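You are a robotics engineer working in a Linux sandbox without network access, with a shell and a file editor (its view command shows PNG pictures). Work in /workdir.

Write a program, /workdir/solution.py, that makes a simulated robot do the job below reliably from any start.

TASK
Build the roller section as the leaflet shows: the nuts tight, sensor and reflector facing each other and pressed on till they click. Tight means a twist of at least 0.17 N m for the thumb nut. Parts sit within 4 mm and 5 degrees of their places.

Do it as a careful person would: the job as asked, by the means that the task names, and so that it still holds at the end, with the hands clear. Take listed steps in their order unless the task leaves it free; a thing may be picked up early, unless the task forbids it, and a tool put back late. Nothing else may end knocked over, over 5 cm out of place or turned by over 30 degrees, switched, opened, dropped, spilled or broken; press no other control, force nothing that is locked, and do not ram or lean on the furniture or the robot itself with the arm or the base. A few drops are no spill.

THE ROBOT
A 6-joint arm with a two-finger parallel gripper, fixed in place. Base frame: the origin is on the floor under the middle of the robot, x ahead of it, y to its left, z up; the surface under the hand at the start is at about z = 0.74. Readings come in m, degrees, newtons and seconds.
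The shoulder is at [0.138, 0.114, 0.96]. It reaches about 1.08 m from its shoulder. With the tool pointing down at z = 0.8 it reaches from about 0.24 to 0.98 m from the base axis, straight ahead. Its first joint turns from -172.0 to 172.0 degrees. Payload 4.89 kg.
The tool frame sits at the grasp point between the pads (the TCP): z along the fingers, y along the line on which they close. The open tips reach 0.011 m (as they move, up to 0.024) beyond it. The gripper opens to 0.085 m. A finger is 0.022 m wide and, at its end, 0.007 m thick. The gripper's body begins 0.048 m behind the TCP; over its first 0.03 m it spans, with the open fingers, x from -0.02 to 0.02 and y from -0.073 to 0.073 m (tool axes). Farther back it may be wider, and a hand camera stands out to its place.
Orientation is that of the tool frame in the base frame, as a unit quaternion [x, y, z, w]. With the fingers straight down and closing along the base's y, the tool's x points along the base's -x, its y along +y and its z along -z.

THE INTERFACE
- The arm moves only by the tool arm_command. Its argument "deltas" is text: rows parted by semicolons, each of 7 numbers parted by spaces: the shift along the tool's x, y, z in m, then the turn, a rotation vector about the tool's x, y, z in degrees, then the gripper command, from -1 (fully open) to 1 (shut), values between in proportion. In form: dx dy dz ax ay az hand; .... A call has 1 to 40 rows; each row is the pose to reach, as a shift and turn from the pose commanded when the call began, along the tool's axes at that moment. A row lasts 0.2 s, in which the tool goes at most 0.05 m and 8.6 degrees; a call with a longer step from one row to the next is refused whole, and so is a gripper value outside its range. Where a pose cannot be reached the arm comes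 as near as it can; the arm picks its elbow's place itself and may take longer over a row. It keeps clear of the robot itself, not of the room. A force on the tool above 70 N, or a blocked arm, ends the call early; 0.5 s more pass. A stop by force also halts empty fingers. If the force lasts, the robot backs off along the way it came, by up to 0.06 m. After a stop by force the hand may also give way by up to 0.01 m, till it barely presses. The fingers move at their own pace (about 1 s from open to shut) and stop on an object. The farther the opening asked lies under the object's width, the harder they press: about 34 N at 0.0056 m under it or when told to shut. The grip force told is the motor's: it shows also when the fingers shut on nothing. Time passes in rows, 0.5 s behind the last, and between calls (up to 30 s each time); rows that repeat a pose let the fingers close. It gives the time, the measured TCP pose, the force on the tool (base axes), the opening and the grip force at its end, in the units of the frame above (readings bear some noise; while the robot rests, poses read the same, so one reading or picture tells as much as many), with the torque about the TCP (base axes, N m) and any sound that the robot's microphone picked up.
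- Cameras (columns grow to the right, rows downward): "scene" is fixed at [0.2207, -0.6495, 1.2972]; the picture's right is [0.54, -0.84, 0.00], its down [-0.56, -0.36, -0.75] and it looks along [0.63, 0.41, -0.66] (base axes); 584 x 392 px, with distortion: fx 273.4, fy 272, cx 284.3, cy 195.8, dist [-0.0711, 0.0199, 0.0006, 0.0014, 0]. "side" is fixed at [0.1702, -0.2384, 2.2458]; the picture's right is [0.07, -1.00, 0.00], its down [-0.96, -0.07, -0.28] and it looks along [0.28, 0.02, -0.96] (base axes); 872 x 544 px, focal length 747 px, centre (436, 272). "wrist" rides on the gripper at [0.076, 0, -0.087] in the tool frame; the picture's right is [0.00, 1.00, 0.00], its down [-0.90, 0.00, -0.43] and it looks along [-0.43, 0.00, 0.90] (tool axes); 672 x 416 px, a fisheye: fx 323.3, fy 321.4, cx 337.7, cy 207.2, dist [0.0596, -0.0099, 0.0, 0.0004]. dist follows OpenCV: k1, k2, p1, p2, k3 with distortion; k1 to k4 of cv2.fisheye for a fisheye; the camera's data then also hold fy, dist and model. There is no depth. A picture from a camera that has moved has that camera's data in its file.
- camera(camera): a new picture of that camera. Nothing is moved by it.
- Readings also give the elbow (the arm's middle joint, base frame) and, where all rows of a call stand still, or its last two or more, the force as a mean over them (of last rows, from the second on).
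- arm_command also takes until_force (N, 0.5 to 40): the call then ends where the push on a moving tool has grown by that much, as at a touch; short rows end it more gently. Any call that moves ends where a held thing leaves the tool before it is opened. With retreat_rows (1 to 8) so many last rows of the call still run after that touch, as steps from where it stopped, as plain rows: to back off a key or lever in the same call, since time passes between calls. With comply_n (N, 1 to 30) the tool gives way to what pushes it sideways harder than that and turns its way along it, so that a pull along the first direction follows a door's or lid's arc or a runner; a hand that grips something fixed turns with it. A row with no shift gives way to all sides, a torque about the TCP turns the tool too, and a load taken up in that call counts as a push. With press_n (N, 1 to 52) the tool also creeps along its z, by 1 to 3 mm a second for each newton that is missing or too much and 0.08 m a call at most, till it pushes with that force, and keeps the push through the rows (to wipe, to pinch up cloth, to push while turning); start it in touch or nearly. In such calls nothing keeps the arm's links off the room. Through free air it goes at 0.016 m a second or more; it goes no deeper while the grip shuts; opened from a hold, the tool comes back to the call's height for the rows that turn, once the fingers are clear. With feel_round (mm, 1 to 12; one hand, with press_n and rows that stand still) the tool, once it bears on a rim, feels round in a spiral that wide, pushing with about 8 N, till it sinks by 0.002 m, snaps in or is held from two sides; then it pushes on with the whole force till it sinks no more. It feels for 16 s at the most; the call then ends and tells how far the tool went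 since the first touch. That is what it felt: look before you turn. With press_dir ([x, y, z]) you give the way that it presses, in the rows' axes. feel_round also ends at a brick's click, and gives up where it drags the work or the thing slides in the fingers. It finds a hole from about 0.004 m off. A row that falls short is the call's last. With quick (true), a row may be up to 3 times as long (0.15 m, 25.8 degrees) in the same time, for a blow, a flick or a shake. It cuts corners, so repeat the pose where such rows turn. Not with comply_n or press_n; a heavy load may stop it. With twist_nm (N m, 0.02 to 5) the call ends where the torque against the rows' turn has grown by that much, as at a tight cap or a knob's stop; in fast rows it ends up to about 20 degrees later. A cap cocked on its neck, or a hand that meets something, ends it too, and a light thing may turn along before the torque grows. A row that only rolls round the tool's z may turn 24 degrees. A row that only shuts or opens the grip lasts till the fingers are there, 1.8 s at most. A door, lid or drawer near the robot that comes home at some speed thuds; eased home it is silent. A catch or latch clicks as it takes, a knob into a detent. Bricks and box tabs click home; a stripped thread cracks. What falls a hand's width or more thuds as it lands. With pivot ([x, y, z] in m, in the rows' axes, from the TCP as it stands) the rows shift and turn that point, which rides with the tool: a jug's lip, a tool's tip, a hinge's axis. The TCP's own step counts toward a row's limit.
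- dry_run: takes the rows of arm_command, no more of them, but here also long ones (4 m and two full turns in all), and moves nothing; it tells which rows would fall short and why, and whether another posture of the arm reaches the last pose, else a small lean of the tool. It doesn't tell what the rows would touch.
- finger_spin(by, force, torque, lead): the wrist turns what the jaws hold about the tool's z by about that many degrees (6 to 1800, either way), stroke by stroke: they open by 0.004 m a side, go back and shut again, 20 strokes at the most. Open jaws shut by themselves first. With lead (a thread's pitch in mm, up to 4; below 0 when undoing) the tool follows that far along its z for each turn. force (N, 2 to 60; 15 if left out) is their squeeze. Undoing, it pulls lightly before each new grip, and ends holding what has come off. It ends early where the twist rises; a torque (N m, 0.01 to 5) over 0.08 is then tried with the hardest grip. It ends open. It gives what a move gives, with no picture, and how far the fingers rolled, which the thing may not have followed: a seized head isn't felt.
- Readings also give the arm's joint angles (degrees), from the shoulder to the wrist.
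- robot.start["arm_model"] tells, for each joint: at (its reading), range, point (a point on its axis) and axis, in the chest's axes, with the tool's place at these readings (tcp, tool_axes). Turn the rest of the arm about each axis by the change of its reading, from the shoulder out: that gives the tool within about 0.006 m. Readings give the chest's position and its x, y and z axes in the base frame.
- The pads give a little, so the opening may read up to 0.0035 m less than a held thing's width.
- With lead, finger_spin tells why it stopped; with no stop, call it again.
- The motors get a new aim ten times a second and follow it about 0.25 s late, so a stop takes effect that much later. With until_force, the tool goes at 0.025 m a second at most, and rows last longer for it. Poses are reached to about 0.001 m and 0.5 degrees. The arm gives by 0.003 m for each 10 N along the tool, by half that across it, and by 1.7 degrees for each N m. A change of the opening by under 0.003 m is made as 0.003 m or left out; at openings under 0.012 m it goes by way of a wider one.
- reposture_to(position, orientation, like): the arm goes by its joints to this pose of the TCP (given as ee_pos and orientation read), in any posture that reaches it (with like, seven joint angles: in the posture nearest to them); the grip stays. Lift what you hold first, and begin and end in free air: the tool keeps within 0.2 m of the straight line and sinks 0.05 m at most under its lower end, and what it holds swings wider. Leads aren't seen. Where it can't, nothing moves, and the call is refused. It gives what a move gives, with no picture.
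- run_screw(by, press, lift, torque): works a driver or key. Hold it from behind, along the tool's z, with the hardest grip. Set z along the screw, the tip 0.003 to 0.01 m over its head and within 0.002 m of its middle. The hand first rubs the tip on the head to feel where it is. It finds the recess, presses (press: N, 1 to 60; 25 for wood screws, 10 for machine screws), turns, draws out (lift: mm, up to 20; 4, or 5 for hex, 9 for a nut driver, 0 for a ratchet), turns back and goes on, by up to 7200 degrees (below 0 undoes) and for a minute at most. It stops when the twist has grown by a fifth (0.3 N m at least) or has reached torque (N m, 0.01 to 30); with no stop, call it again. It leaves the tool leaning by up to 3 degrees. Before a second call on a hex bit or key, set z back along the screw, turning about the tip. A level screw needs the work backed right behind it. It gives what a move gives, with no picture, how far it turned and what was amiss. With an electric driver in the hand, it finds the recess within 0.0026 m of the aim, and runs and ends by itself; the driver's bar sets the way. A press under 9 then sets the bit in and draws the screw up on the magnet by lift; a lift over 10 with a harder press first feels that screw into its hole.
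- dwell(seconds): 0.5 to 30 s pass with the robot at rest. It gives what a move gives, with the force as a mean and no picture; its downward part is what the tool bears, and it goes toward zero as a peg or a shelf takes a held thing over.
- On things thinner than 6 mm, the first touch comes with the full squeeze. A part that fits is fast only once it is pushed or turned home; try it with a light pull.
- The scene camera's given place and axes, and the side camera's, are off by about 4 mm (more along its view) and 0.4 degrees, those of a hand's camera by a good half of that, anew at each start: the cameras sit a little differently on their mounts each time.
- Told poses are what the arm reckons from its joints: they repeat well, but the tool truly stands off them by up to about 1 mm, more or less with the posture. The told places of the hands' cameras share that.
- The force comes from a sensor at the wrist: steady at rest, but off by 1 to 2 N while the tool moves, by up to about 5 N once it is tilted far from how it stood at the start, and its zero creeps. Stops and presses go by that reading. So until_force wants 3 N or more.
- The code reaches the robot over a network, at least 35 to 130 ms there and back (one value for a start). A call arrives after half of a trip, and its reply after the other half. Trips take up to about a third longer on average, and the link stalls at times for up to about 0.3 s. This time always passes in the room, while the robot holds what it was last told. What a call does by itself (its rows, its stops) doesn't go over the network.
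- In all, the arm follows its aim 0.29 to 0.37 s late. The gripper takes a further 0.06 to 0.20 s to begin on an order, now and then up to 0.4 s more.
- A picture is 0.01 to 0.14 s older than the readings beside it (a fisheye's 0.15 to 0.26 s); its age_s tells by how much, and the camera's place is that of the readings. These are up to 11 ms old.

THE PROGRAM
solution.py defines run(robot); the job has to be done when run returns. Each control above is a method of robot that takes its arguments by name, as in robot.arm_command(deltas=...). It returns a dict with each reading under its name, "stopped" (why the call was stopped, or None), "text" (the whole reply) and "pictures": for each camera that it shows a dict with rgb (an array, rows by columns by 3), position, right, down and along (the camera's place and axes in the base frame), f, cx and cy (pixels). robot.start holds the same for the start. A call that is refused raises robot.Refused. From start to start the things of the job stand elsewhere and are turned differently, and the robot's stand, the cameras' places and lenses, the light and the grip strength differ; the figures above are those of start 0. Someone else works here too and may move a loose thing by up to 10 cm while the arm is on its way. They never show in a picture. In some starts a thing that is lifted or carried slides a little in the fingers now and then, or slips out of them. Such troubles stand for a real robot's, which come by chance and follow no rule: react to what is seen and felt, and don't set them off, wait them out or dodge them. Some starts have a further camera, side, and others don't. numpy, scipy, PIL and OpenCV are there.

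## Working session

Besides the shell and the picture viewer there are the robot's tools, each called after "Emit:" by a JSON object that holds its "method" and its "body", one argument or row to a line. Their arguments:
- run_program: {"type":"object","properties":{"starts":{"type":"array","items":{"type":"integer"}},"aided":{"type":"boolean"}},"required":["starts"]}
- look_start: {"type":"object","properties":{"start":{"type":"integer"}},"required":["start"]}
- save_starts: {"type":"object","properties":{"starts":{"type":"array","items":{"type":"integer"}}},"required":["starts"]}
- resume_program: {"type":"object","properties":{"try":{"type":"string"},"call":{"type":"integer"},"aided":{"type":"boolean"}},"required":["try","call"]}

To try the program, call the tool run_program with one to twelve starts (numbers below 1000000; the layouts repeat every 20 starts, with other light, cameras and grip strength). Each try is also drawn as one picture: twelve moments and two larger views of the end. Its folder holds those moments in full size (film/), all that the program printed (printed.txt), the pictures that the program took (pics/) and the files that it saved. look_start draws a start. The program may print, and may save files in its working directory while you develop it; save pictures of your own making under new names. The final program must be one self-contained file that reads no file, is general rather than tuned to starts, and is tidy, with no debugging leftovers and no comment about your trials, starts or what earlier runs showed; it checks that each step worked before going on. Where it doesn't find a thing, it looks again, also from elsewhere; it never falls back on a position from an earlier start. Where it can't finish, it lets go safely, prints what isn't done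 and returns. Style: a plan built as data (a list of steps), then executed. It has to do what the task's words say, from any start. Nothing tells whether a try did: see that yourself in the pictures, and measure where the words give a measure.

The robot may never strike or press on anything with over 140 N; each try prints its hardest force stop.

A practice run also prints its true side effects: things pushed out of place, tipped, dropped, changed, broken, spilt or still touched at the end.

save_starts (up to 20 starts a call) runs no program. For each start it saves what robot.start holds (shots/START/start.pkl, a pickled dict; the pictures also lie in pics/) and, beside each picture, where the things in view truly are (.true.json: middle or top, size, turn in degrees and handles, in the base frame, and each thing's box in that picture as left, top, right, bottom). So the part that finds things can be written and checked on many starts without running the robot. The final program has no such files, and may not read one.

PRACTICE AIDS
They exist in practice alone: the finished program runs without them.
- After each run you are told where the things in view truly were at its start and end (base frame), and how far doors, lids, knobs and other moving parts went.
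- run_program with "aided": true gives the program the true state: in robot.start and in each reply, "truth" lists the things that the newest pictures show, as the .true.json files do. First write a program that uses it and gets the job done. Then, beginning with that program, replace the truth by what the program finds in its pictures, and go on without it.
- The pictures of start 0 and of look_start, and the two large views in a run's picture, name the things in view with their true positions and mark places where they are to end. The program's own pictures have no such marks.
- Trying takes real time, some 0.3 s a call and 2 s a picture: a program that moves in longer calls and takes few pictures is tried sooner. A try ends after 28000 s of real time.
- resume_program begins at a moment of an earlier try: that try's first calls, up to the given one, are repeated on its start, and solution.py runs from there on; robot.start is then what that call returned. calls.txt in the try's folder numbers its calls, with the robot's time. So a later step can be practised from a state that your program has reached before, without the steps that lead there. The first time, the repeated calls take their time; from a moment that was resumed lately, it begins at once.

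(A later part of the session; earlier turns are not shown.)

View /workdir/v/a.png

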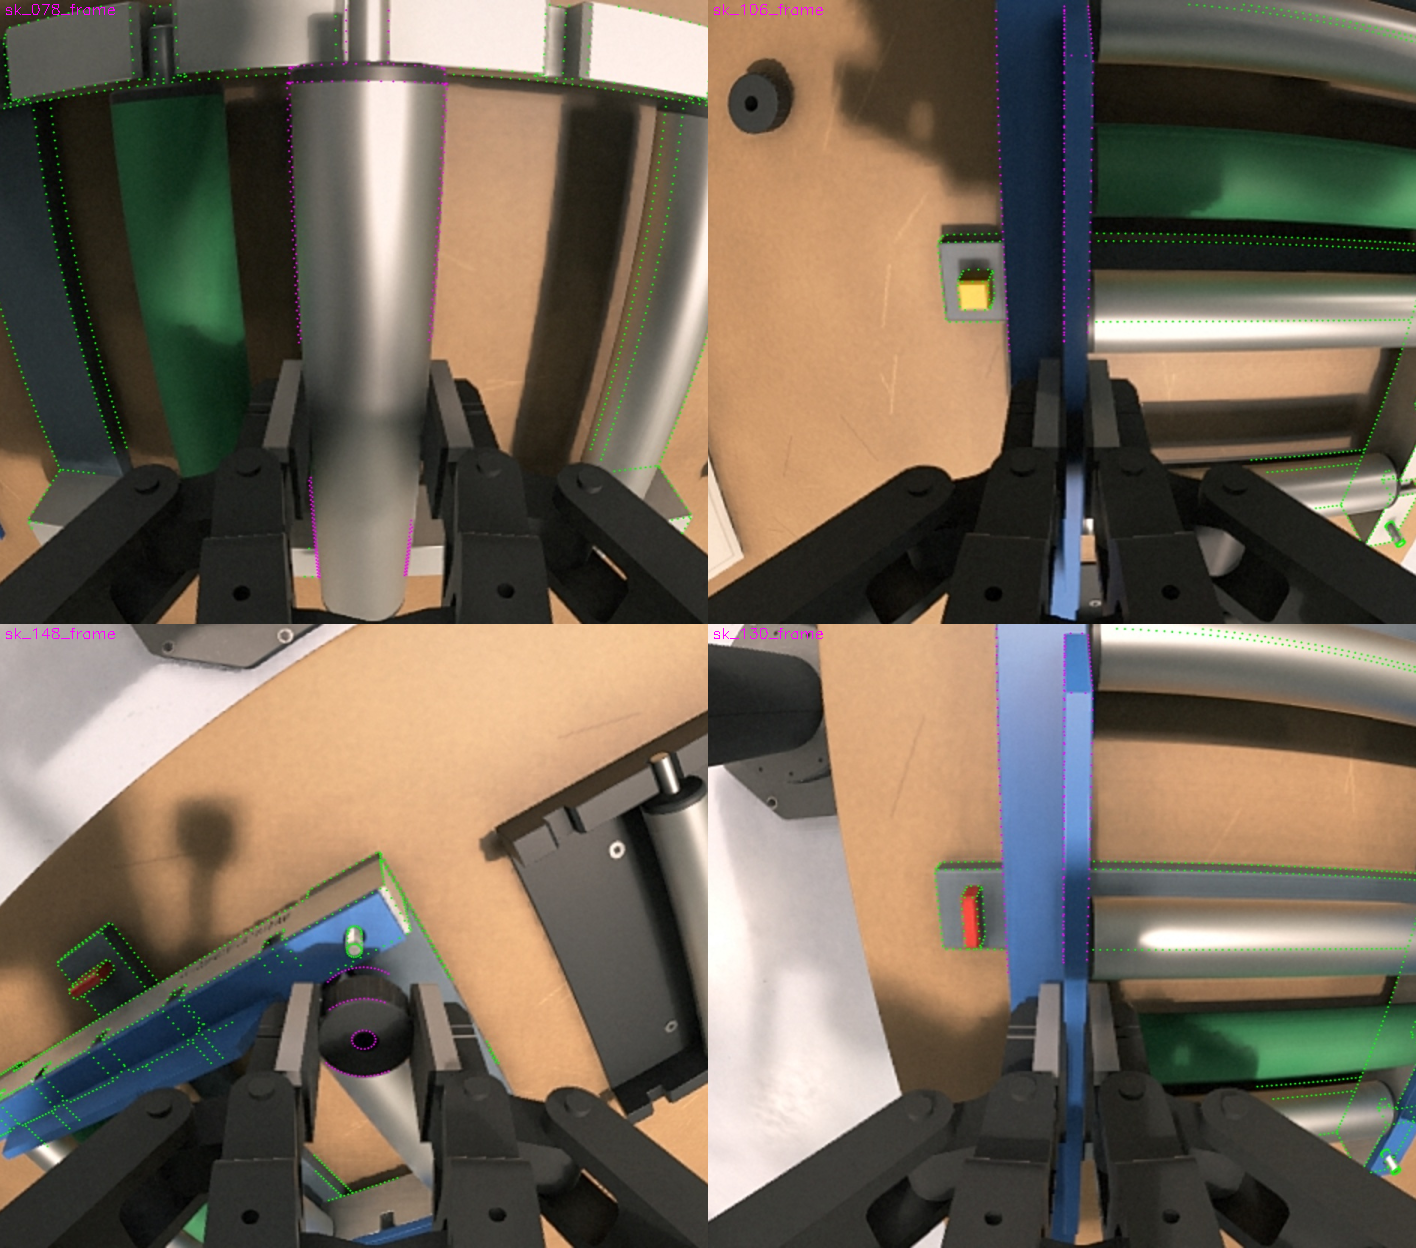

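View /workdir/v/b.png

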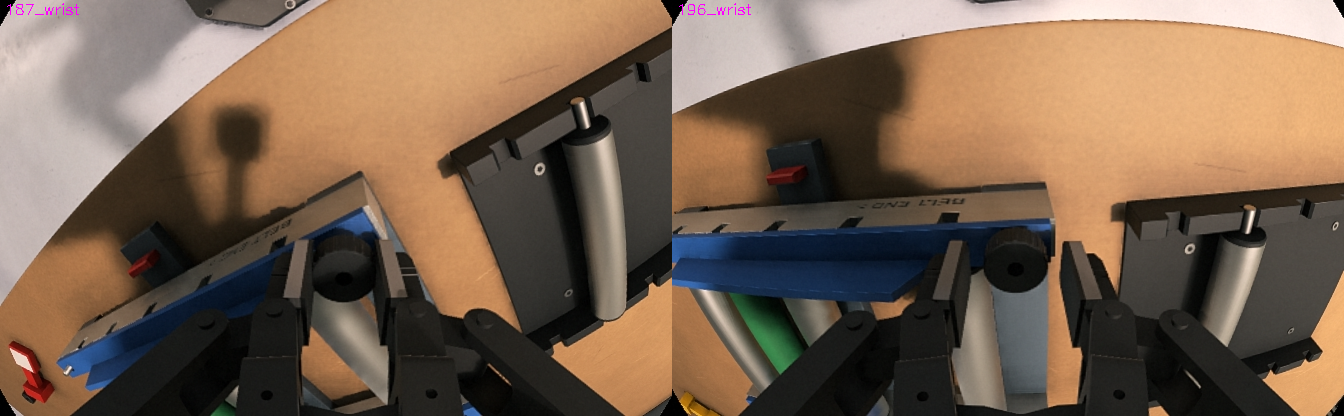

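```bash
cd /workdir; ls; wc -l src/*.py dev/*.py; cat src/a_geometry.py src/b_shapes.py src/c_parts.py
```

```text
__pycache__
dev
pics
runs
shots
solution.py
src
start0
v
   82 src/a_geometry.py
  107 src/b_shapes.py
  104 src/c_parts.py
  171 src/d_view.py
  103 src/e_fit.py
  122 src/f_find.py
  138 src/g_arm.py
  119 src/h_scene.py
  182 src/i_worker.py
   58 dev/base.py
   22 dev/col.py
   49 dev/core.py
   29 dev/e1.py
   13 dev/e2.py
   15 dev/e3.py
   60 dev/e4.py
   11 dev/leaf.py
   42 dev/log.py
   73 dev/meas.py
   33 dev/meas2.py
   18 dev/mont.py
   11 dev/plot.py
   27 dev/t_find.py
   37 dev/tools.py
 1626 total
"""Builds the roller section: rollers, side guides, thumb nuts, beam sensor and reflector.

Everything is found with the wrist camera, by fitting the parts' drawings to the edges in its
pictures. The job is a list of steps (make_plan), each of which checks its own result.
"""
import itertools
import math
from dataclasses import dataclass, field

import cv2
import numpy as np
from scipy.spatial.transform import Rotation

MM = 1e-3
X, Y, Z = np.eye(3)


# ---------------------------------------------------------------- poses (4 x 4, metres, degrees)

def shift(x=0.0, y=0.0, z=0.0):
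    pose = np.eye(4)
    pose[:3, 3] = x, y, z
    return pose


def turn(axis, degrees):
    pose = np.eye(4)
    pose[:3, :3] = cv2.Rodrigues(np.asarray(axis, float) * math.radians(degrees))[0]
    return pose


def twist(step):
    """The pose for a shift (step[:3]) and a rotation vector in radians (step[3:])."""
    pose = shift(*step[:3])
    pose[:3, :3] = cv2.Rodrigues(np.array(step[3:6], float))[0]
    return pose


def untwist(pose):
    return np.r_[pose[:3, 3], Rotation.from_matrix(pose[:3, :3]).as_rotvec()]


def inverse(pose):
    result = np.eye(4)
    result[:3, :3] = pose[:3, :3].T
    result[:3, 3] = -pose[:3, :3].T @ pose[:3, 3]
    return result


def apply(pose, points):
    return np.asarray(points, float) @ pose[:3, :3].T + pose[:3, 3]


def flat(point, yaw=0.0):
    return shift(*point) @ turn(Z, yaw)


def raised(pose, height):
    return shift(z=height) @ pose


def heading(vector):
    return math.degrees(math.atan2(vector[1], vector[0]))


def wrap(degrees, period=360.0):
    return (degrees + period / 2) % period - period / 2


def gap(a, b):
    """Distance and angle between two poses."""
    step = untwist(inverse(a) @ b)
    return np.linalg.norm(step[:3]), math.degrees(np.linalg.norm(step[3:]))


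def unit(vectors):
    return vectors / (np.linalg.norm(vectors, axis=-1, keepdims=True) + 1e-12)


def hand_pose(point, yaw=0.0, lean=0.0):
    """Fingers down at point, the camera behind them as seen along yaw, the tips leaning forward."""
    return flat(point, yaw) @ turn(Y, 180.0 - lean)


# ---------------------------------------------------------------- shapes

def prism(outline, axis, low, high):
    """A convex solid: an anticlockwise outline (mm) drawn out along an axis, as planes and edges."""
    u, v = (axis + 1) % 3, (axis + 2) % 3
    ends = np.zeros((2, len(outline), 3))
    ends[:, :, [u, v]] = outline
    ends[0, :, axis], ends[1, :, axis] = low, high
    ends *= MM
    along = np.eye(3)[axis]
    normals = np.vstack([unit(np.cross(np.roll(ends[0], -1, 0) - ends[0], along)), -along, along])
    offsets = (normals * np.vstack([ends[0], ends[0, 0], ends[1, 0]])).sum(1)
    edges = [(end[i - 1], end[i]) for end in ends for i in range(len(outline))] + list(zip(*ends))
    return normals, offsets, edges


def box(x0, x1, y0, y1, z0, z1):
    return prism([(x0, y0), (x1, y0), (x1, y1), (x0, y1)], 2, z0, z1)


def disc(radius, centre=(0, 0), corners=16):
    angles = np.arange(corners) * 2 * math.pi / corners
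    return np.c_[np.cos(angles), np.sin(angles)] * radius + centre


class Shape:
    """A part's drawing: solids that hide things, and points along the edges that pictures show."""

    def __init__(self, solids=(), rods=(), holes=(), spacing=2.0):
        """Rods are (axis, centre, radius, low, high), holes (axis, centre, radius, level), in mm."""
        self.rods = rods
        self.spacing = spacing * MM
        bodies = list(solids) + [prism(disc(r, c, 12), axis, low, high) for axis, c, r, low, high in rods]
        most = max(len(body[1]) for body in bodies)
        self.normals = np.array([np.resize(body[0], (most, 3)) for body in bodies])
        self.offsets = np.array([np.resize(body[1], most) for body in bodies])
        corners = [np.reshape(body[2], (-1, 3)) for body in bodies]
        self.corners = np.unique(np.vstack(corners), axis=0)
        self.low, self.high = np.array([c.min(0) for c in corners]), np.array([c.max(0) for c in corners])
        self.hull = np.vstack([self.corners] + [self._line(a, b, 0.008)[0] for body in bodies for a, b in body[2]])
        pieces = [self._creases(a, b) for solid in solids for a, b in solid[2]]
        rims = [(axis, c, r, level) for axis, c, r, low, high in rods for level in (low, high)]
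        pieces += [self._rim(*rim) for rim in rims + list(holes)]
        self.points, self.tangents = (np.vstack(column) for column in zip(*pieces))

    def _line(self, a, b, spacing=None):
        count = max(1, int(np.linalg.norm(b - a) / (spacing or self.spacing)))
        points = a + (np.arange(count)[:, None] + 0.5) / count * (b - a)
        return points, np.tile(unit(b - a), (count, 1))

    def _creases(self, a, b):
        """The part of a solid's edge that is still an edge once the solids are joined."""
        points, tangents = self._line(a, b)
        across = np.linalg.svd(tangents[:1])[2][1:]
        ring = disc(0.1 * MM, corners=24) @ cv2.Rodrigues(0.07 * Z)[0][:2, :2] @ across
        filled = self.holds((points[:, None] + ring).reshape(-1, 3)).reshape(len(points), -1).sum(1)
        keep = (abs(filled - 12) > 2) & (filled < 22)
        return points[keep], tangents[keep]

    def _rim(self, axis, centre, radius, level):
        u, v = (axis + 1) % 3, (axis + 2) % 3
        circle = disc(1.0, corners=max(20, int(2 * math.pi * radius * MM / self.spacing)))
        points, tangents = np.zeros((2, len(circle), 3))
        points[:, [u, v]], points[:, axis] = circle * radius + centre, level
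        tangents[:, [v, u]] = circle * (1, -1)
        return points * MM, tangents

    def holds(self, points, margin=0.0):
        near = (points[:, None] > self.low - margin) & (points[:, None] < self.high + margin)
        which, solid = np.nonzero(near.all(2))
        depth = (self.normals[solid] * points[which, None]).sum(2) - self.offsets[solid]
        return np.bincount(which, depth.max(1, initial=-1) < margin, len(points)) > 0

    def hides(self, points, eye, margin=-0.12 * MM):
        """Which points lie behind this shape as seen from eye."""
        rays = points - eye + 1e-10
        enter, leave = 0.0, 1.0
        for k in range(3):
            first = np.outer(1 / rays[:, k], self.low[:, k] - margin - eye[k])
            second = np.outer(1 / rays[:, k], self.high[:, k] + margin - eye[k])
            enter = np.maximum(enter, np.minimum(first, second))
            leave = np.minimum(leave, np.maximum(first, second))
        which, solid = np.nonzero(enter < leave)
        slope = np.einsum('nfk,nk->nf', self.normals[solid], rays[which]) + 1e-14
        crossing = (self.offsets + margin - self.normals @ eye)[solid] / slope
        enter = np.where(slope < 0, crossing, 0.0).max(1, initial=0.0)
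        leave = np.where(slope > 0, crossing, 1.0).min(1, initial=1.0)
        return np.bincount(which, enter < leave, len(points)) > 0

    def edges(self, eye):
        """Points and directions of the edges and outlines that can be seen from eye."""
        pieces = [(self.points, self.tangents)]
        for axis, centre, radius, low, high in self.rods:
            u, v = (axis + 1) % 3, (axis + 2) % 3
            towards = eye[[u, v]] / MM - centre
            if np.linalg.norm(towards) > 1.2 * radius:
                spread = math.acos(radius / np.linalg.norm(towards))
                for angle in math.atan2(towards[1], towards[0]) + np.array([-spread, spread]):
                    ends = np.zeros((2, 3))
                    ends[:, [u, v]] = np.add(centre, [radius * math.cos(angle), radius * math.sin(angle)])
                    ends[:, axis] = low, high
                    pieces.append(self._line(*ends * MM))
        points, tangents = (np.vstack(column) for column in zip(*pieces))
        seen = ~self.hides(points, eye)
        return points[seen], tangents[seen]


# ---------------------------------------------------------------- the kit (mm, in each part's own axes)
# The frame's x runs along its rails, its y towards the yellow peg, its z up from the bench.

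SLOTS = (-100, -50, 0, 50, 100)
BRAKE_SLOT = 50
STUDS = [(x, y) for y in (-93, 93) for x in (-130, 130)]
RAIL_TOP, STUD_TOP, AXLE_LEVEL, BAR_TOP, PEG_TOP, PEG_Y = 46, 60.5, 38, 11, 24.5, 124
FLANGE, RACK_LEVEL = 5, 24
ROLLER_STEPS = ((15, 77.6), (14.5, 80.4), (3.9, 96.3))


def frame_shape():
    solids = [box(-18, 18, -140, 140, 0, BAR_TOP), box(-148, -112, -103, 103, 0, BAR_TOP),
              box(112, 148, -103, 103, 0, BAR_TOP), box(-6, 6, PEG_Y - 6, PEG_Y + 6, BAR_TOP, PEG_TOP),
              box(-11, 11, -PEG_Y - 3, -PEG_Y + 3, BAR_TOP, PEG_TOP)]
    cuts = [-147.7] + [x + half for x in SLOTS for half in (-4.5, 4.5)] + [147.7]
    for y0, y1 in ((-103, -83), (83, 103)):
        solids.append(box(cuts[0], cuts[-1], y0, y1, BAR_TOP, 33.9))
        for a, b in zip(cuts[::2], cuts[1::2]):
            first, last = a + (1.4 if a > cuts[0] else 0), b - (1.4 if b < cuts[-1] else 0)
            solids.append(prism([(33.9, a), (42.5, a), (RAIL_TOP, first), (RAIL_TOP, last), (42.5, b), (33.9, b)],
                                1, y0, y1))
    return Shape(solids, [(2, stud, 2.45, RAIL_TOP, STUD_TOP) for stud in STUDS], spacing=3)


def rack_shape(rollers):
    cuts = [-122.5] + [x + half for x in SLOTS for half in (-6, 6)] + [122.5]
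    solids = [box(-115, 115, -85, 85, 0, 4)]
    for y0, y1 in ((-97, -85), (85, 97)):
        solids += [box(cuts[0], cuts[-1], y0, y1, 0, 20)]
        solids += [box(a, b, y0, y1, 20, 26) for a, b in zip(cuts[::2], cuts[1::2])]
    rods = [(1, (RACK_LEVEL, x), radius, -half, half) for x in rollers for radius, half in ROLLER_STEPS]
    return Shape(solids, rods, spacing=3)


FRAME = frame_shape()
RACK, FULL_RACK = rack_shape(()), rack_shape(SLOTS)
LEAFLET = Shape([prism([(-96, 0), (96, 0), (40, 265)], 0, -210, 210)], spacing=6)
LEAFLET_FOOT = Shape([box(-210, 210, -96, -66, 0, 1)])
ROLLER = Shape(rods=[(1, (0, 0), radius, -half, half) for radius, half in ROLLER_STEPS])
GUIDE = Shape([box(-145, 145, -10, 10, 0, FLANGE),
               prism([(FLANGE, -94.7), (29, -80), (29, 80), (FLANGE, 94.7)], 1, -10, -5)],
              holes=[(2, (x, 0), 3.5, FLANGE) for x in (-130, 130)])
NUT = Shape(rods=[(2, (0, 0), 12.5, 0, 15.5)], holes=[(2, (0, 0), 3, 15.5)], spacing=1)
SENSOR = Shape([box(-16.8, 16.8, -13.7, 13.7, 0, 19.9), box(-9, 9, -8.5, 8.5, 19.9, 58.2),
                box(-14.5, 14.5, -11, 12, 58.2, 89.6)], spacing=1.2)
REFLECTOR = Shape([box(-17.8, 17.8, -13.7, 13.7, 0, 19.8), box(-9, 9, -5.5, 5.5, 19.8, 56.6),
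                   box(-19.6, 19.6, -5.2, 6.2, 56.6, 91.4)], spacing=1.2)


@dataclass
class Site:
    """Where a part can be gripped: a point and a line across it (its own axes), with sizes in mm."""
    point: tuple
    across: np.ndarray
    width: float
    depth: float
    cost: float = 0.0
    floor: float = 2.0


@dataclass(eq=False)
class Kind:
    """A kind of thing: its drawing, its colour, the ways it can rest and the faces that tell them apart."""
    name: str
    shape: Shape
    colour: str
    rests: tuple = (np.eye(4),)
    yaw_step: float = 3.0
    marks: tuple = ()
    sites: tuple = ()

    def resting(self, rest):
        """Its pose when it rests that way with its middle over the origin."""
        corners = apply(rest, self.shape.corners)
        middle = (corners.min(0) + corners.max(0)) / 2
        return shift(-middle[0], -middle[1], -corners[:, 2].min()) @ rest


def post_kind(name, shape, colour, face, tilts, head, foot):
    """Sensor and reflector: a head on a foot. Tilts tell how it lies on its faces and on its sides."""
    rests = (np.eye(4), turn(X, 180), turn(X, tilts[0]), turn(X, -tilts[1]),
             turn(X, tilts[2]) @ turn(Z, 90), turn(X, tilts[2]) @ turn(Z, -90))
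    marks = tuple(((0, side * head[1] / 2, 74), side * Y, colour, side != face) for side in (1, -1))
    sites = (Site((0, 0.5, 70), X, head[0], 9), Site((0, 0.5, 70), Y, head[1], 9, 3),
             Site((0, 0, 10), X, foot[0], 9, 20), Site((0, 0, 10), Y, foot[1], 9, 20))
    return Kind(name, shape, colour, rests, 10.0, marks, sites)


THE_FRAME = Kind('frame', FRAME, 'grey',
                 marks=tuple(((0, side * PEG_Y, PEG_TOP), Z, 'yellow', side > 0) for side in (1, -1)))
THE_RACK = Kind('rack', FULL_RACK, 'solid')
THE_LEAFLET = Kind('leaflet', LEAFLET, 'solid')
ROLLER_SITES = tuple(Site((0, y, 0), X, 30, 12, abs(y)) for y in (0, -25, 25))
BRAKE_ROLLER = Kind('brake roller', ROLLER, 'green', sites=ROLLER_SITES)
STEEL_ROLLER = Kind('steel roller', ROLLER, 'grey', sites=ROLLER_SITES)
SIDE_GUIDE = Kind('side guide', GUIDE, 'blue', (np.eye(4), turn(X, 90)), 2.0,
                  sites=tuple(Site((x, -7.5, 19), Y, 5, 10, abs(x) / 2, 8) for x in (0, -30, 30, -55, 55)))
THUMB_NUT = Kind('thumb nut', NUT, 'dark', yaw_step=180.0,
                 sites=tuple(Site((0, 0, 8), turn(Z, yaw)[:3, 0], 25, 5.5) for yaw in range(0, 180, 15)))
BEAM_SENSOR = post_kind('sensor', SENSOR, 'yellow', -1, (90, 91.4, 91.9), (29, 23), (34, 28))
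THE_REFLECTOR = post_kind('reflector', REFLECTOR, 'red', 1, (96.5, 96, 88), (39, 11.4), (36, 28))
```

```bash
cd /workdir; cat src/d_view.py src/e_fit.py
```

```text
# ---------------------------------------------------------------- pictures

# The left finger's outline in the wrist picture (columns from the middle, rows) by the opening.
FINGER_OPENINGS = (0.0, 0.040, 0.085)
FINGER_OUTLINES = np.array([
    [(0, 236), (0, 280), (0, 345), (0, 420), (258, 420), (100, 307), (42, 303), (35, 252), (18, 236)],
    [(48, 239), (46, 278), (63, 345), (60, 420), (279, 420), (166, 307), (106, 300), (94, 260), (68, 239)],
    [(110, 254), (103, 290), (128, 355), (96, 420), (303, 420), (246, 326), (172, 316), (158, 283), (131, 254)]])


class View:
    """A wrist picture with the place it was taken from."""

    def __init__(self, picture, opening, mount, bench_colour=None):
        self.rgb = np.ascontiguousarray(picture['rgb'])
        self.told = shift(*picture['position'])
        axes = np.array([picture['right'], picture['down'], picture['along']]).T
        self.told[:3, :3] = Rotation.from_matrix(axes).as_matrix()
        self.pose = self.told @ mount
        self.focal = np.array([picture['f'], picture['fy']])
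        self.centre = np.array([picture['cx'], picture['cy']])
        self.lens = np.array(picture['dist'], float)
        self.soft = np.sqrt(cv2.GaussianBlur(self.rgb.astype(np.float32), (0, 0), 0.7) + 6.0)
        self.clear = self._clear_of_hand(opening)
        logs = np.log(cv2.GaussianBlur(self.rgb.astype(np.float32), (0, 0), 1.0) + 8)
        tones = np.dstack([logs[..., 0] - logs[..., 1], logs[..., 2] - logs[..., 1], logs.mean(2)])
        warmth = tones[..., 0] - tones[..., 1]
        bench = tones[self.clear & (tones[..., 0] > 0.05) & (warmth > 0.25) & (warmth < 1.1)]
        self.bench_colour = np.median(bench, axis=0) if bench_colour is None else bench_colour
        self.colours = self._colours(*np.moveaxis(tones - self.bench_colour, 2, 0))

    @staticmethod
    def _colours(red, blue, light):
        """Masks by colour, from the tones against those of the bench, which shadows leave alone."""
        grey = (blue - red > 0.24) & (red > -0.5) & (red < 0.0) & (blue > 0.07) & (blue < 0.55)
        return dict(solid=np.hypot(red, blue) > 0.16, grey=grey, dark=grey & (light < -0.2),
                    blue=(red < -0.3) & (blue > 0.47), green=(red < -0.5) & (blue < 0.15),
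                    yellow=(blue < -0.3) & (abs(red) < 0.4), red=(red > 0.28) & (blue > -0.05))

    def _clear_of_hand(self, opening):
        rows, columns = self.rgb.shape[:2]
        outline = np.apply_along_axis(lambda v: np.interp(opening, FINGER_OPENINGS, v), 0, FINGER_OUTLINES)
        hand = np.zeros((rows, columns), np.uint8)
        for side in (-1, 1):
            cv2.fillPoly(hand, [np.int32(outline * (side, 1) + (self.centre[0], 0))], 1)
        hand[394:, 200:-200] = 1
        hand = cv2.dilate(hand, cv2.getStructuringElement(cv2.MORPH_ELLIPSE, (19, 19)))
        v, u = np.mgrid[:rows, :columns]
        clear = (hand == 0) & (np.hypot(u - self.centre[0], v - self.centre[1]) < 368)
        clear[:3] = clear[-3:] = clear[:, :3] = clear[:, -3:] = False
        return clear

    @property
    def eye(self):
        return self.pose[:3, 3]

    def _bend(self, angle):
        return angle * (1 + np.polyval(np.r_[self.lens[::-1], 0], angle * angle))

    def pixels(self, local):
        """Where points given in the camera's own axes show."""
        radius = np.hypot(local[..., 0], local[..., 1]) + 1e-12
        scale = self._bend(np.minimum(np.arctan2(radius, local[..., 2]), 1.6)) / radius
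        return self.centre + self.focal * local[..., :2] * scale[..., None]

    def project(self, points):
        return self.pixels(apply(inverse(self.pose), points))

    def on_level(self, pixels, level):
        """The points at that height which the pixels show."""
        offset = (np.asarray(pixels, float) - self.centre) / self.focal
        radius = np.linalg.norm(offset, axis=-1, keepdims=True) + 1e-12
        angles = np.linspace(0, 1.6, 400)
        angle = np.interp(radius, self._bend(angles), angles)
        rays = np.concatenate([offset / radius * np.sin(angle), np.cos(angle)], -1) @ self.pose[:3, :3].T
        return self.eye + rays * (level - self.eye[2]) / np.minimum(rays[..., 2:], -1e-3)

    def shows(self, pixels, colour=None):
        mask = self.clear & self.colours[colour] if colour else self.clear
        return sample(mask.view(np.uint8), pixels, cv2.INTER_NEAREST) > 0

    def grain(self, point):
        """How much of a thing at that point one pixel covers."""
        return np.linalg.norm(point - self.eye) / self.focal[0]


def sample(image, pixels, mode=cv2.INTER_LINEAR):
    """The image's values at an array of pixel positions; zero outside the picture."""
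    listed = np.float32(pixels).reshape(-1, 2)
    grid = np.zeros((len(listed) // 1024 + 1, 1024, 2), np.float32)
    grid.reshape(-1, 2)[:len(listed)] = listed
    values = cv2.remap(image, grid, None, mode).reshape(-1, *image.shape[2:])
    return values[:len(listed)].reshape(*pixels.shape[:-1], *image.shape[2:])


@dataclass
class Matches:
    """Points of a drawing, each with the edge found in a picture along its normal."""
    points: np.ndarray
    normals: np.ndarray
    targets: np.ndarray
    weights: np.ndarray

    def errors(self, view, seen_from):
        """Pixel errors if the part has the pose seen_from in the camera's axes."""
        return (view.pixels(apply(seen_from, self.points)) * self.normals).sum(1) - self.targets


def covers(shape, pose, view, points, margin=0.0):
    """Which of the points the thing hides from the camera."""
    local = inverse(pose)
    return shape.hides(apply(local, points), apply(local, view.eye), margin)


def visible_edges(view, shape, pose, hidden_by):
    """Points on the thing's visible edges, with their pixels and the edges' directions there."""
    points, tangents = shape.edges(apply(inverse(pose), view.eye))
    seen = view.shows(view.project(apply(pose, points)))
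    for other, place in hidden_by:
        seen[seen] = ~covers(other, place, view, apply(pose, points[seen]), 0.7 * MM)
    pixels = view.project(apply(pose, points))
    along = view.project(apply(pose, points + tangents * 0.2 * MM)) - pixels
    seen &= np.linalg.norm(along, axis=1) > 0.03
    return points[seen], pixels[seen], unit(along[seen])


def match_outline(view, shape, pose, reach, hidden_by=()):
    """For each point of the outline, the nearest place across it where the bare bench begins."""
    points, pixels, along = visible_edges(view, shape, pose, hidden_by)
    normals = along[:, ::-1] * (1, -1)
    level = apply(pose, shape.corners)[:, 2].min() - 0.01
    ahead, behind = (covers(shape, pose, view, view.on_level(pixels + k * normals, level)) for k in (2, -2))
    normals[ahead] *= -1
    steps = np.arange(-reach, reach + 1)
    lines = pixels[:, None] + steps[:, None] * normals[:, None]
    solid = view.shows(lines, 'solid')
    merit = (solid[:, :-1] & ~solid[:, 1:] & view.shows(lines[:, 1:])) / (1 + abs(steps[:-1]))
    weights = 1.0 * ((ahead != behind) & merit.any(1))
    return Matches(points, normals, (pixels * normals).sum(1) + steps[merit.argmax(1)], weights)


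def match_edges(view, shape, pose, reach, hidden_by=(), floor=0.12):
    """For each visible edge point, the clearest edge within reach pixels across it."""
    points, pixels, along = visible_edges(view, shape, pose, hidden_by)
    normals = along[:, ::-1] * (1, -1)
    steps = np.arange(-reach - 1.5, reach + 1.6, 0.5)
    lines = pixels[:, None] + steps[:, None] * normals[:, None]
    profile = sum(sample(view.soft, lines + k * along[:, None], cv2.INTER_CUBIC) for k in (-1.2, 0, 1.2)) / 3
    slope = np.sqrt(((profile[:, 2:] - profile[:, :-2]) ** 2).mean(2)) * view.shows(lines[:, 1:-1])
    before, at, after, steps = slope[:, :-2], slope[:, 1:-1], slope[:, 2:], steps[2:-2]
    peaks = (at >= before) & (at > after) & (np.minimum(before, after) > 0) & (at > floor)
    merit = peaks * np.sqrt(at) * np.exp(-0.5 * (steps / (0.6 * reach)) ** 2)
    best = np.arange(len(points)), merit.argmax(1)
    before, at, after = before[best], at[best], after[best]
    offset = steps[best[1]] + 0.25 * (after - before) / np.maximum(2 * at - before - after, 1e-6)
    weights = peaks[best] * np.minimum(at / (5 * floor), 1.0)
    return Matches(points, normals, (pixels * normals).sum(1) + offset * peaks[best], weights)


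def solve(errors, start, weights, spread, scale, rounds=4):
    """Robust least squares; spread tells how far each unknown is expected to be from zero."""
    values = np.array(start, float)
    prior = np.diag(1 / np.square(spread))
    for _ in range(rounds):
        error = errors(values)
        slopes = np.array([errors(values + step) - error for step in np.eye(len(values)) * 1e-6]) / 1e-6
        weighted = slopes * weights / (1 + (error / scale) ** 2) ** 2
        values -= np.linalg.solve(weighted @ slopes.T + prior, weighted @ error + prior @ values)
    return values


# ---------------------------------------------------------------- fitting drawings to pictures

ON_BENCH = (0.02, 0.02, 0.0003, 0.001, 0.001, 0.2)


@dataclass
class Fit:
    pose: np.ndarray
    support: float
    count: int


def middle_of(shape, pose):
    return apply(pose, (shape.corners.min(0) + shape.corners.max(0)) / 2)


def fit(shape, pose, views, spread=ON_BENCH, pivot=None, hidden_by=(), search=0.003, outline=0.0):
    """Moves a pose onto the pictures' edges, as far as spread allows along and about the pivot's axes.

    It looks for edges up to search away, and before that for the thing's outline up to outline away.
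    """
    pivot = shift(*middle_of(shape, pose)) if pivot is None else pivot
    base, values = inverse(pivot) @ pose, np.zeros(6)
    eyes = [inverse(view.pose) @ pivot for view in views]
    grain = min(view.grain(pivot[:3, 3]) for view in views)
    widest = np.clip(search / grain, 3.0, 16.0)
    stages = [(match_outline, max(4, round(outline / grain * part))) for part in (1, 0.7, 0.4) if outline]
    stages += [(match_edges, round(2 * reach) / 2) for reach in np.geomspace(widest, 1.5, 2 + int(widest ** 0.5))]
    for matcher, reach in stages + stages[-1:]:
        matches = [matcher(view, shape, pose, reach, hidden_by) for view in views]
        weights = np.concatenate([match.weights for match in matches])

        def errors(step):
            moved = twist(step) @ base
            return np.concatenate([m.errors(view, eye @ moved) for m, view, eye in zip(matches, views, eyes)])

        values = solve(errors, values, 0.3 * weights / reach, spread, 0.8 * reach, rounds=3)
        pose = pivot @ twist(values) @ base
    close = np.minimum(2 * weights, 1) * np.exp(-0.5 * (errors(values) / 0.6) ** 2)
    return Fit(pose, close.sum() / (len(close) + 10), len(close))


def calibrate(views, pose, mount):
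    """The camera's true seat on the hand, and the frame's pose, from several views of the bare frame."""
    values = np.r_[untwist(mount), np.zeros(4)]
    spread = (0.003, 0.003, 0.004, 0.005, 0.005, 0.005, 0.02, 0.02, 0.0001, 0.1)

    def frame_at(step):
        return pose @ flat(step[6:9], math.degrees(step[9]))

    for reach in (6, 4, 3, 2, 1.5, 1.5):
        matches = [match_edges(view, FRAME, frame_at(values), reach) for view in views]

        def errors(step):
            seat, frame = twist(step), frame_at(step)
            return np.concatenate([m.errors(view, inverse(view.told @ seat) @ frame)
                                   for m, view in zip(matches, views)])

        weights = np.concatenate([match.weights for match in matches])
        values = solve(errors, values, 0.05 * weights / reach, spread, 0.7 * reach)
        for view in views:
            view.pose = view.told @ twist(values)
    return twist(values), frame_at(values)


def likeness(kind, pose, views, hidden_by=()):
    """How well the thing's outline, at that pose, encloses its colour in the pictures: 0 to 1."""
    right = wrong = own = 0.0
    for view in views:
        outline = np.clip(view.project(apply(pose, kind.shape.points)), 0, view.clear.shape[::-1])
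        grain = view.grain(middle_of(kind.shape, pose))
        rim = max(4 * MM, 4 * grain)
        low, high = outline.min(0) - 1.5 * rim / grain, outline.max(0) + 1.5 * rim / grain
        pitch = max(1, round(np.prod(high - low) ** 0.5 / 70))
        pixels = np.mgrid[int(low[0]):int(high[0]):pitch, int(low[1]):int(high[1]):pitch].reshape(2, -1).T
        ends = view.on_level(pixels, apply(pose, kind.shape.corners)[:, 2].min() - rim)
        seen = view.shows(pixels) & covers(kind.shape, pose, view, ends, rim)
        for shape, place in hidden_by:
            ends_above = view.on_level(pixels[seen], middle_of(kind.shape, pose)[2])
            seen[seen] = ~covers(shape, place, view, ends_above, grain)
        pixels, ends = pixels[seen], ends[seen]
        inside = covers(kind.shape, pose, view, ends, -min(grain, 1.5 * MM))
        outside = ~covers(kind.shape, pose, view, ends, grain)
        coloured = view.shows(pixels, kind.colour)
        filled = coloured | view.shows(pixels, 'solid')
        right += pitch ** 2 * (inside & filled).sum()
        wrong += pitch ** 2 * ((inside & ~filled) | (outside & coloured)).sum()
        own += pitch ** 2 * (inside & coloured).sum()
    return min(right, 2.5 * own) / (right + wrong + 10)


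def marks_agree(kind, pose, views):
    """Whether the faces that show have the colour they should have."""
    votes = 0
    for point, normal, colour, coloured in kind.marks:
        point = apply(pose, np.array([point]) * MM)
        for view in views:
            pixel = view.project(point)
            if unit(view.eye - point[0]) @ pose[:3, :3] @ normal > 0.35 and view.shows(pixel)[0]:
                votes += 1 if view.shows(pixel, colour)[0] == coloured else -1
    return votes >= 0
```

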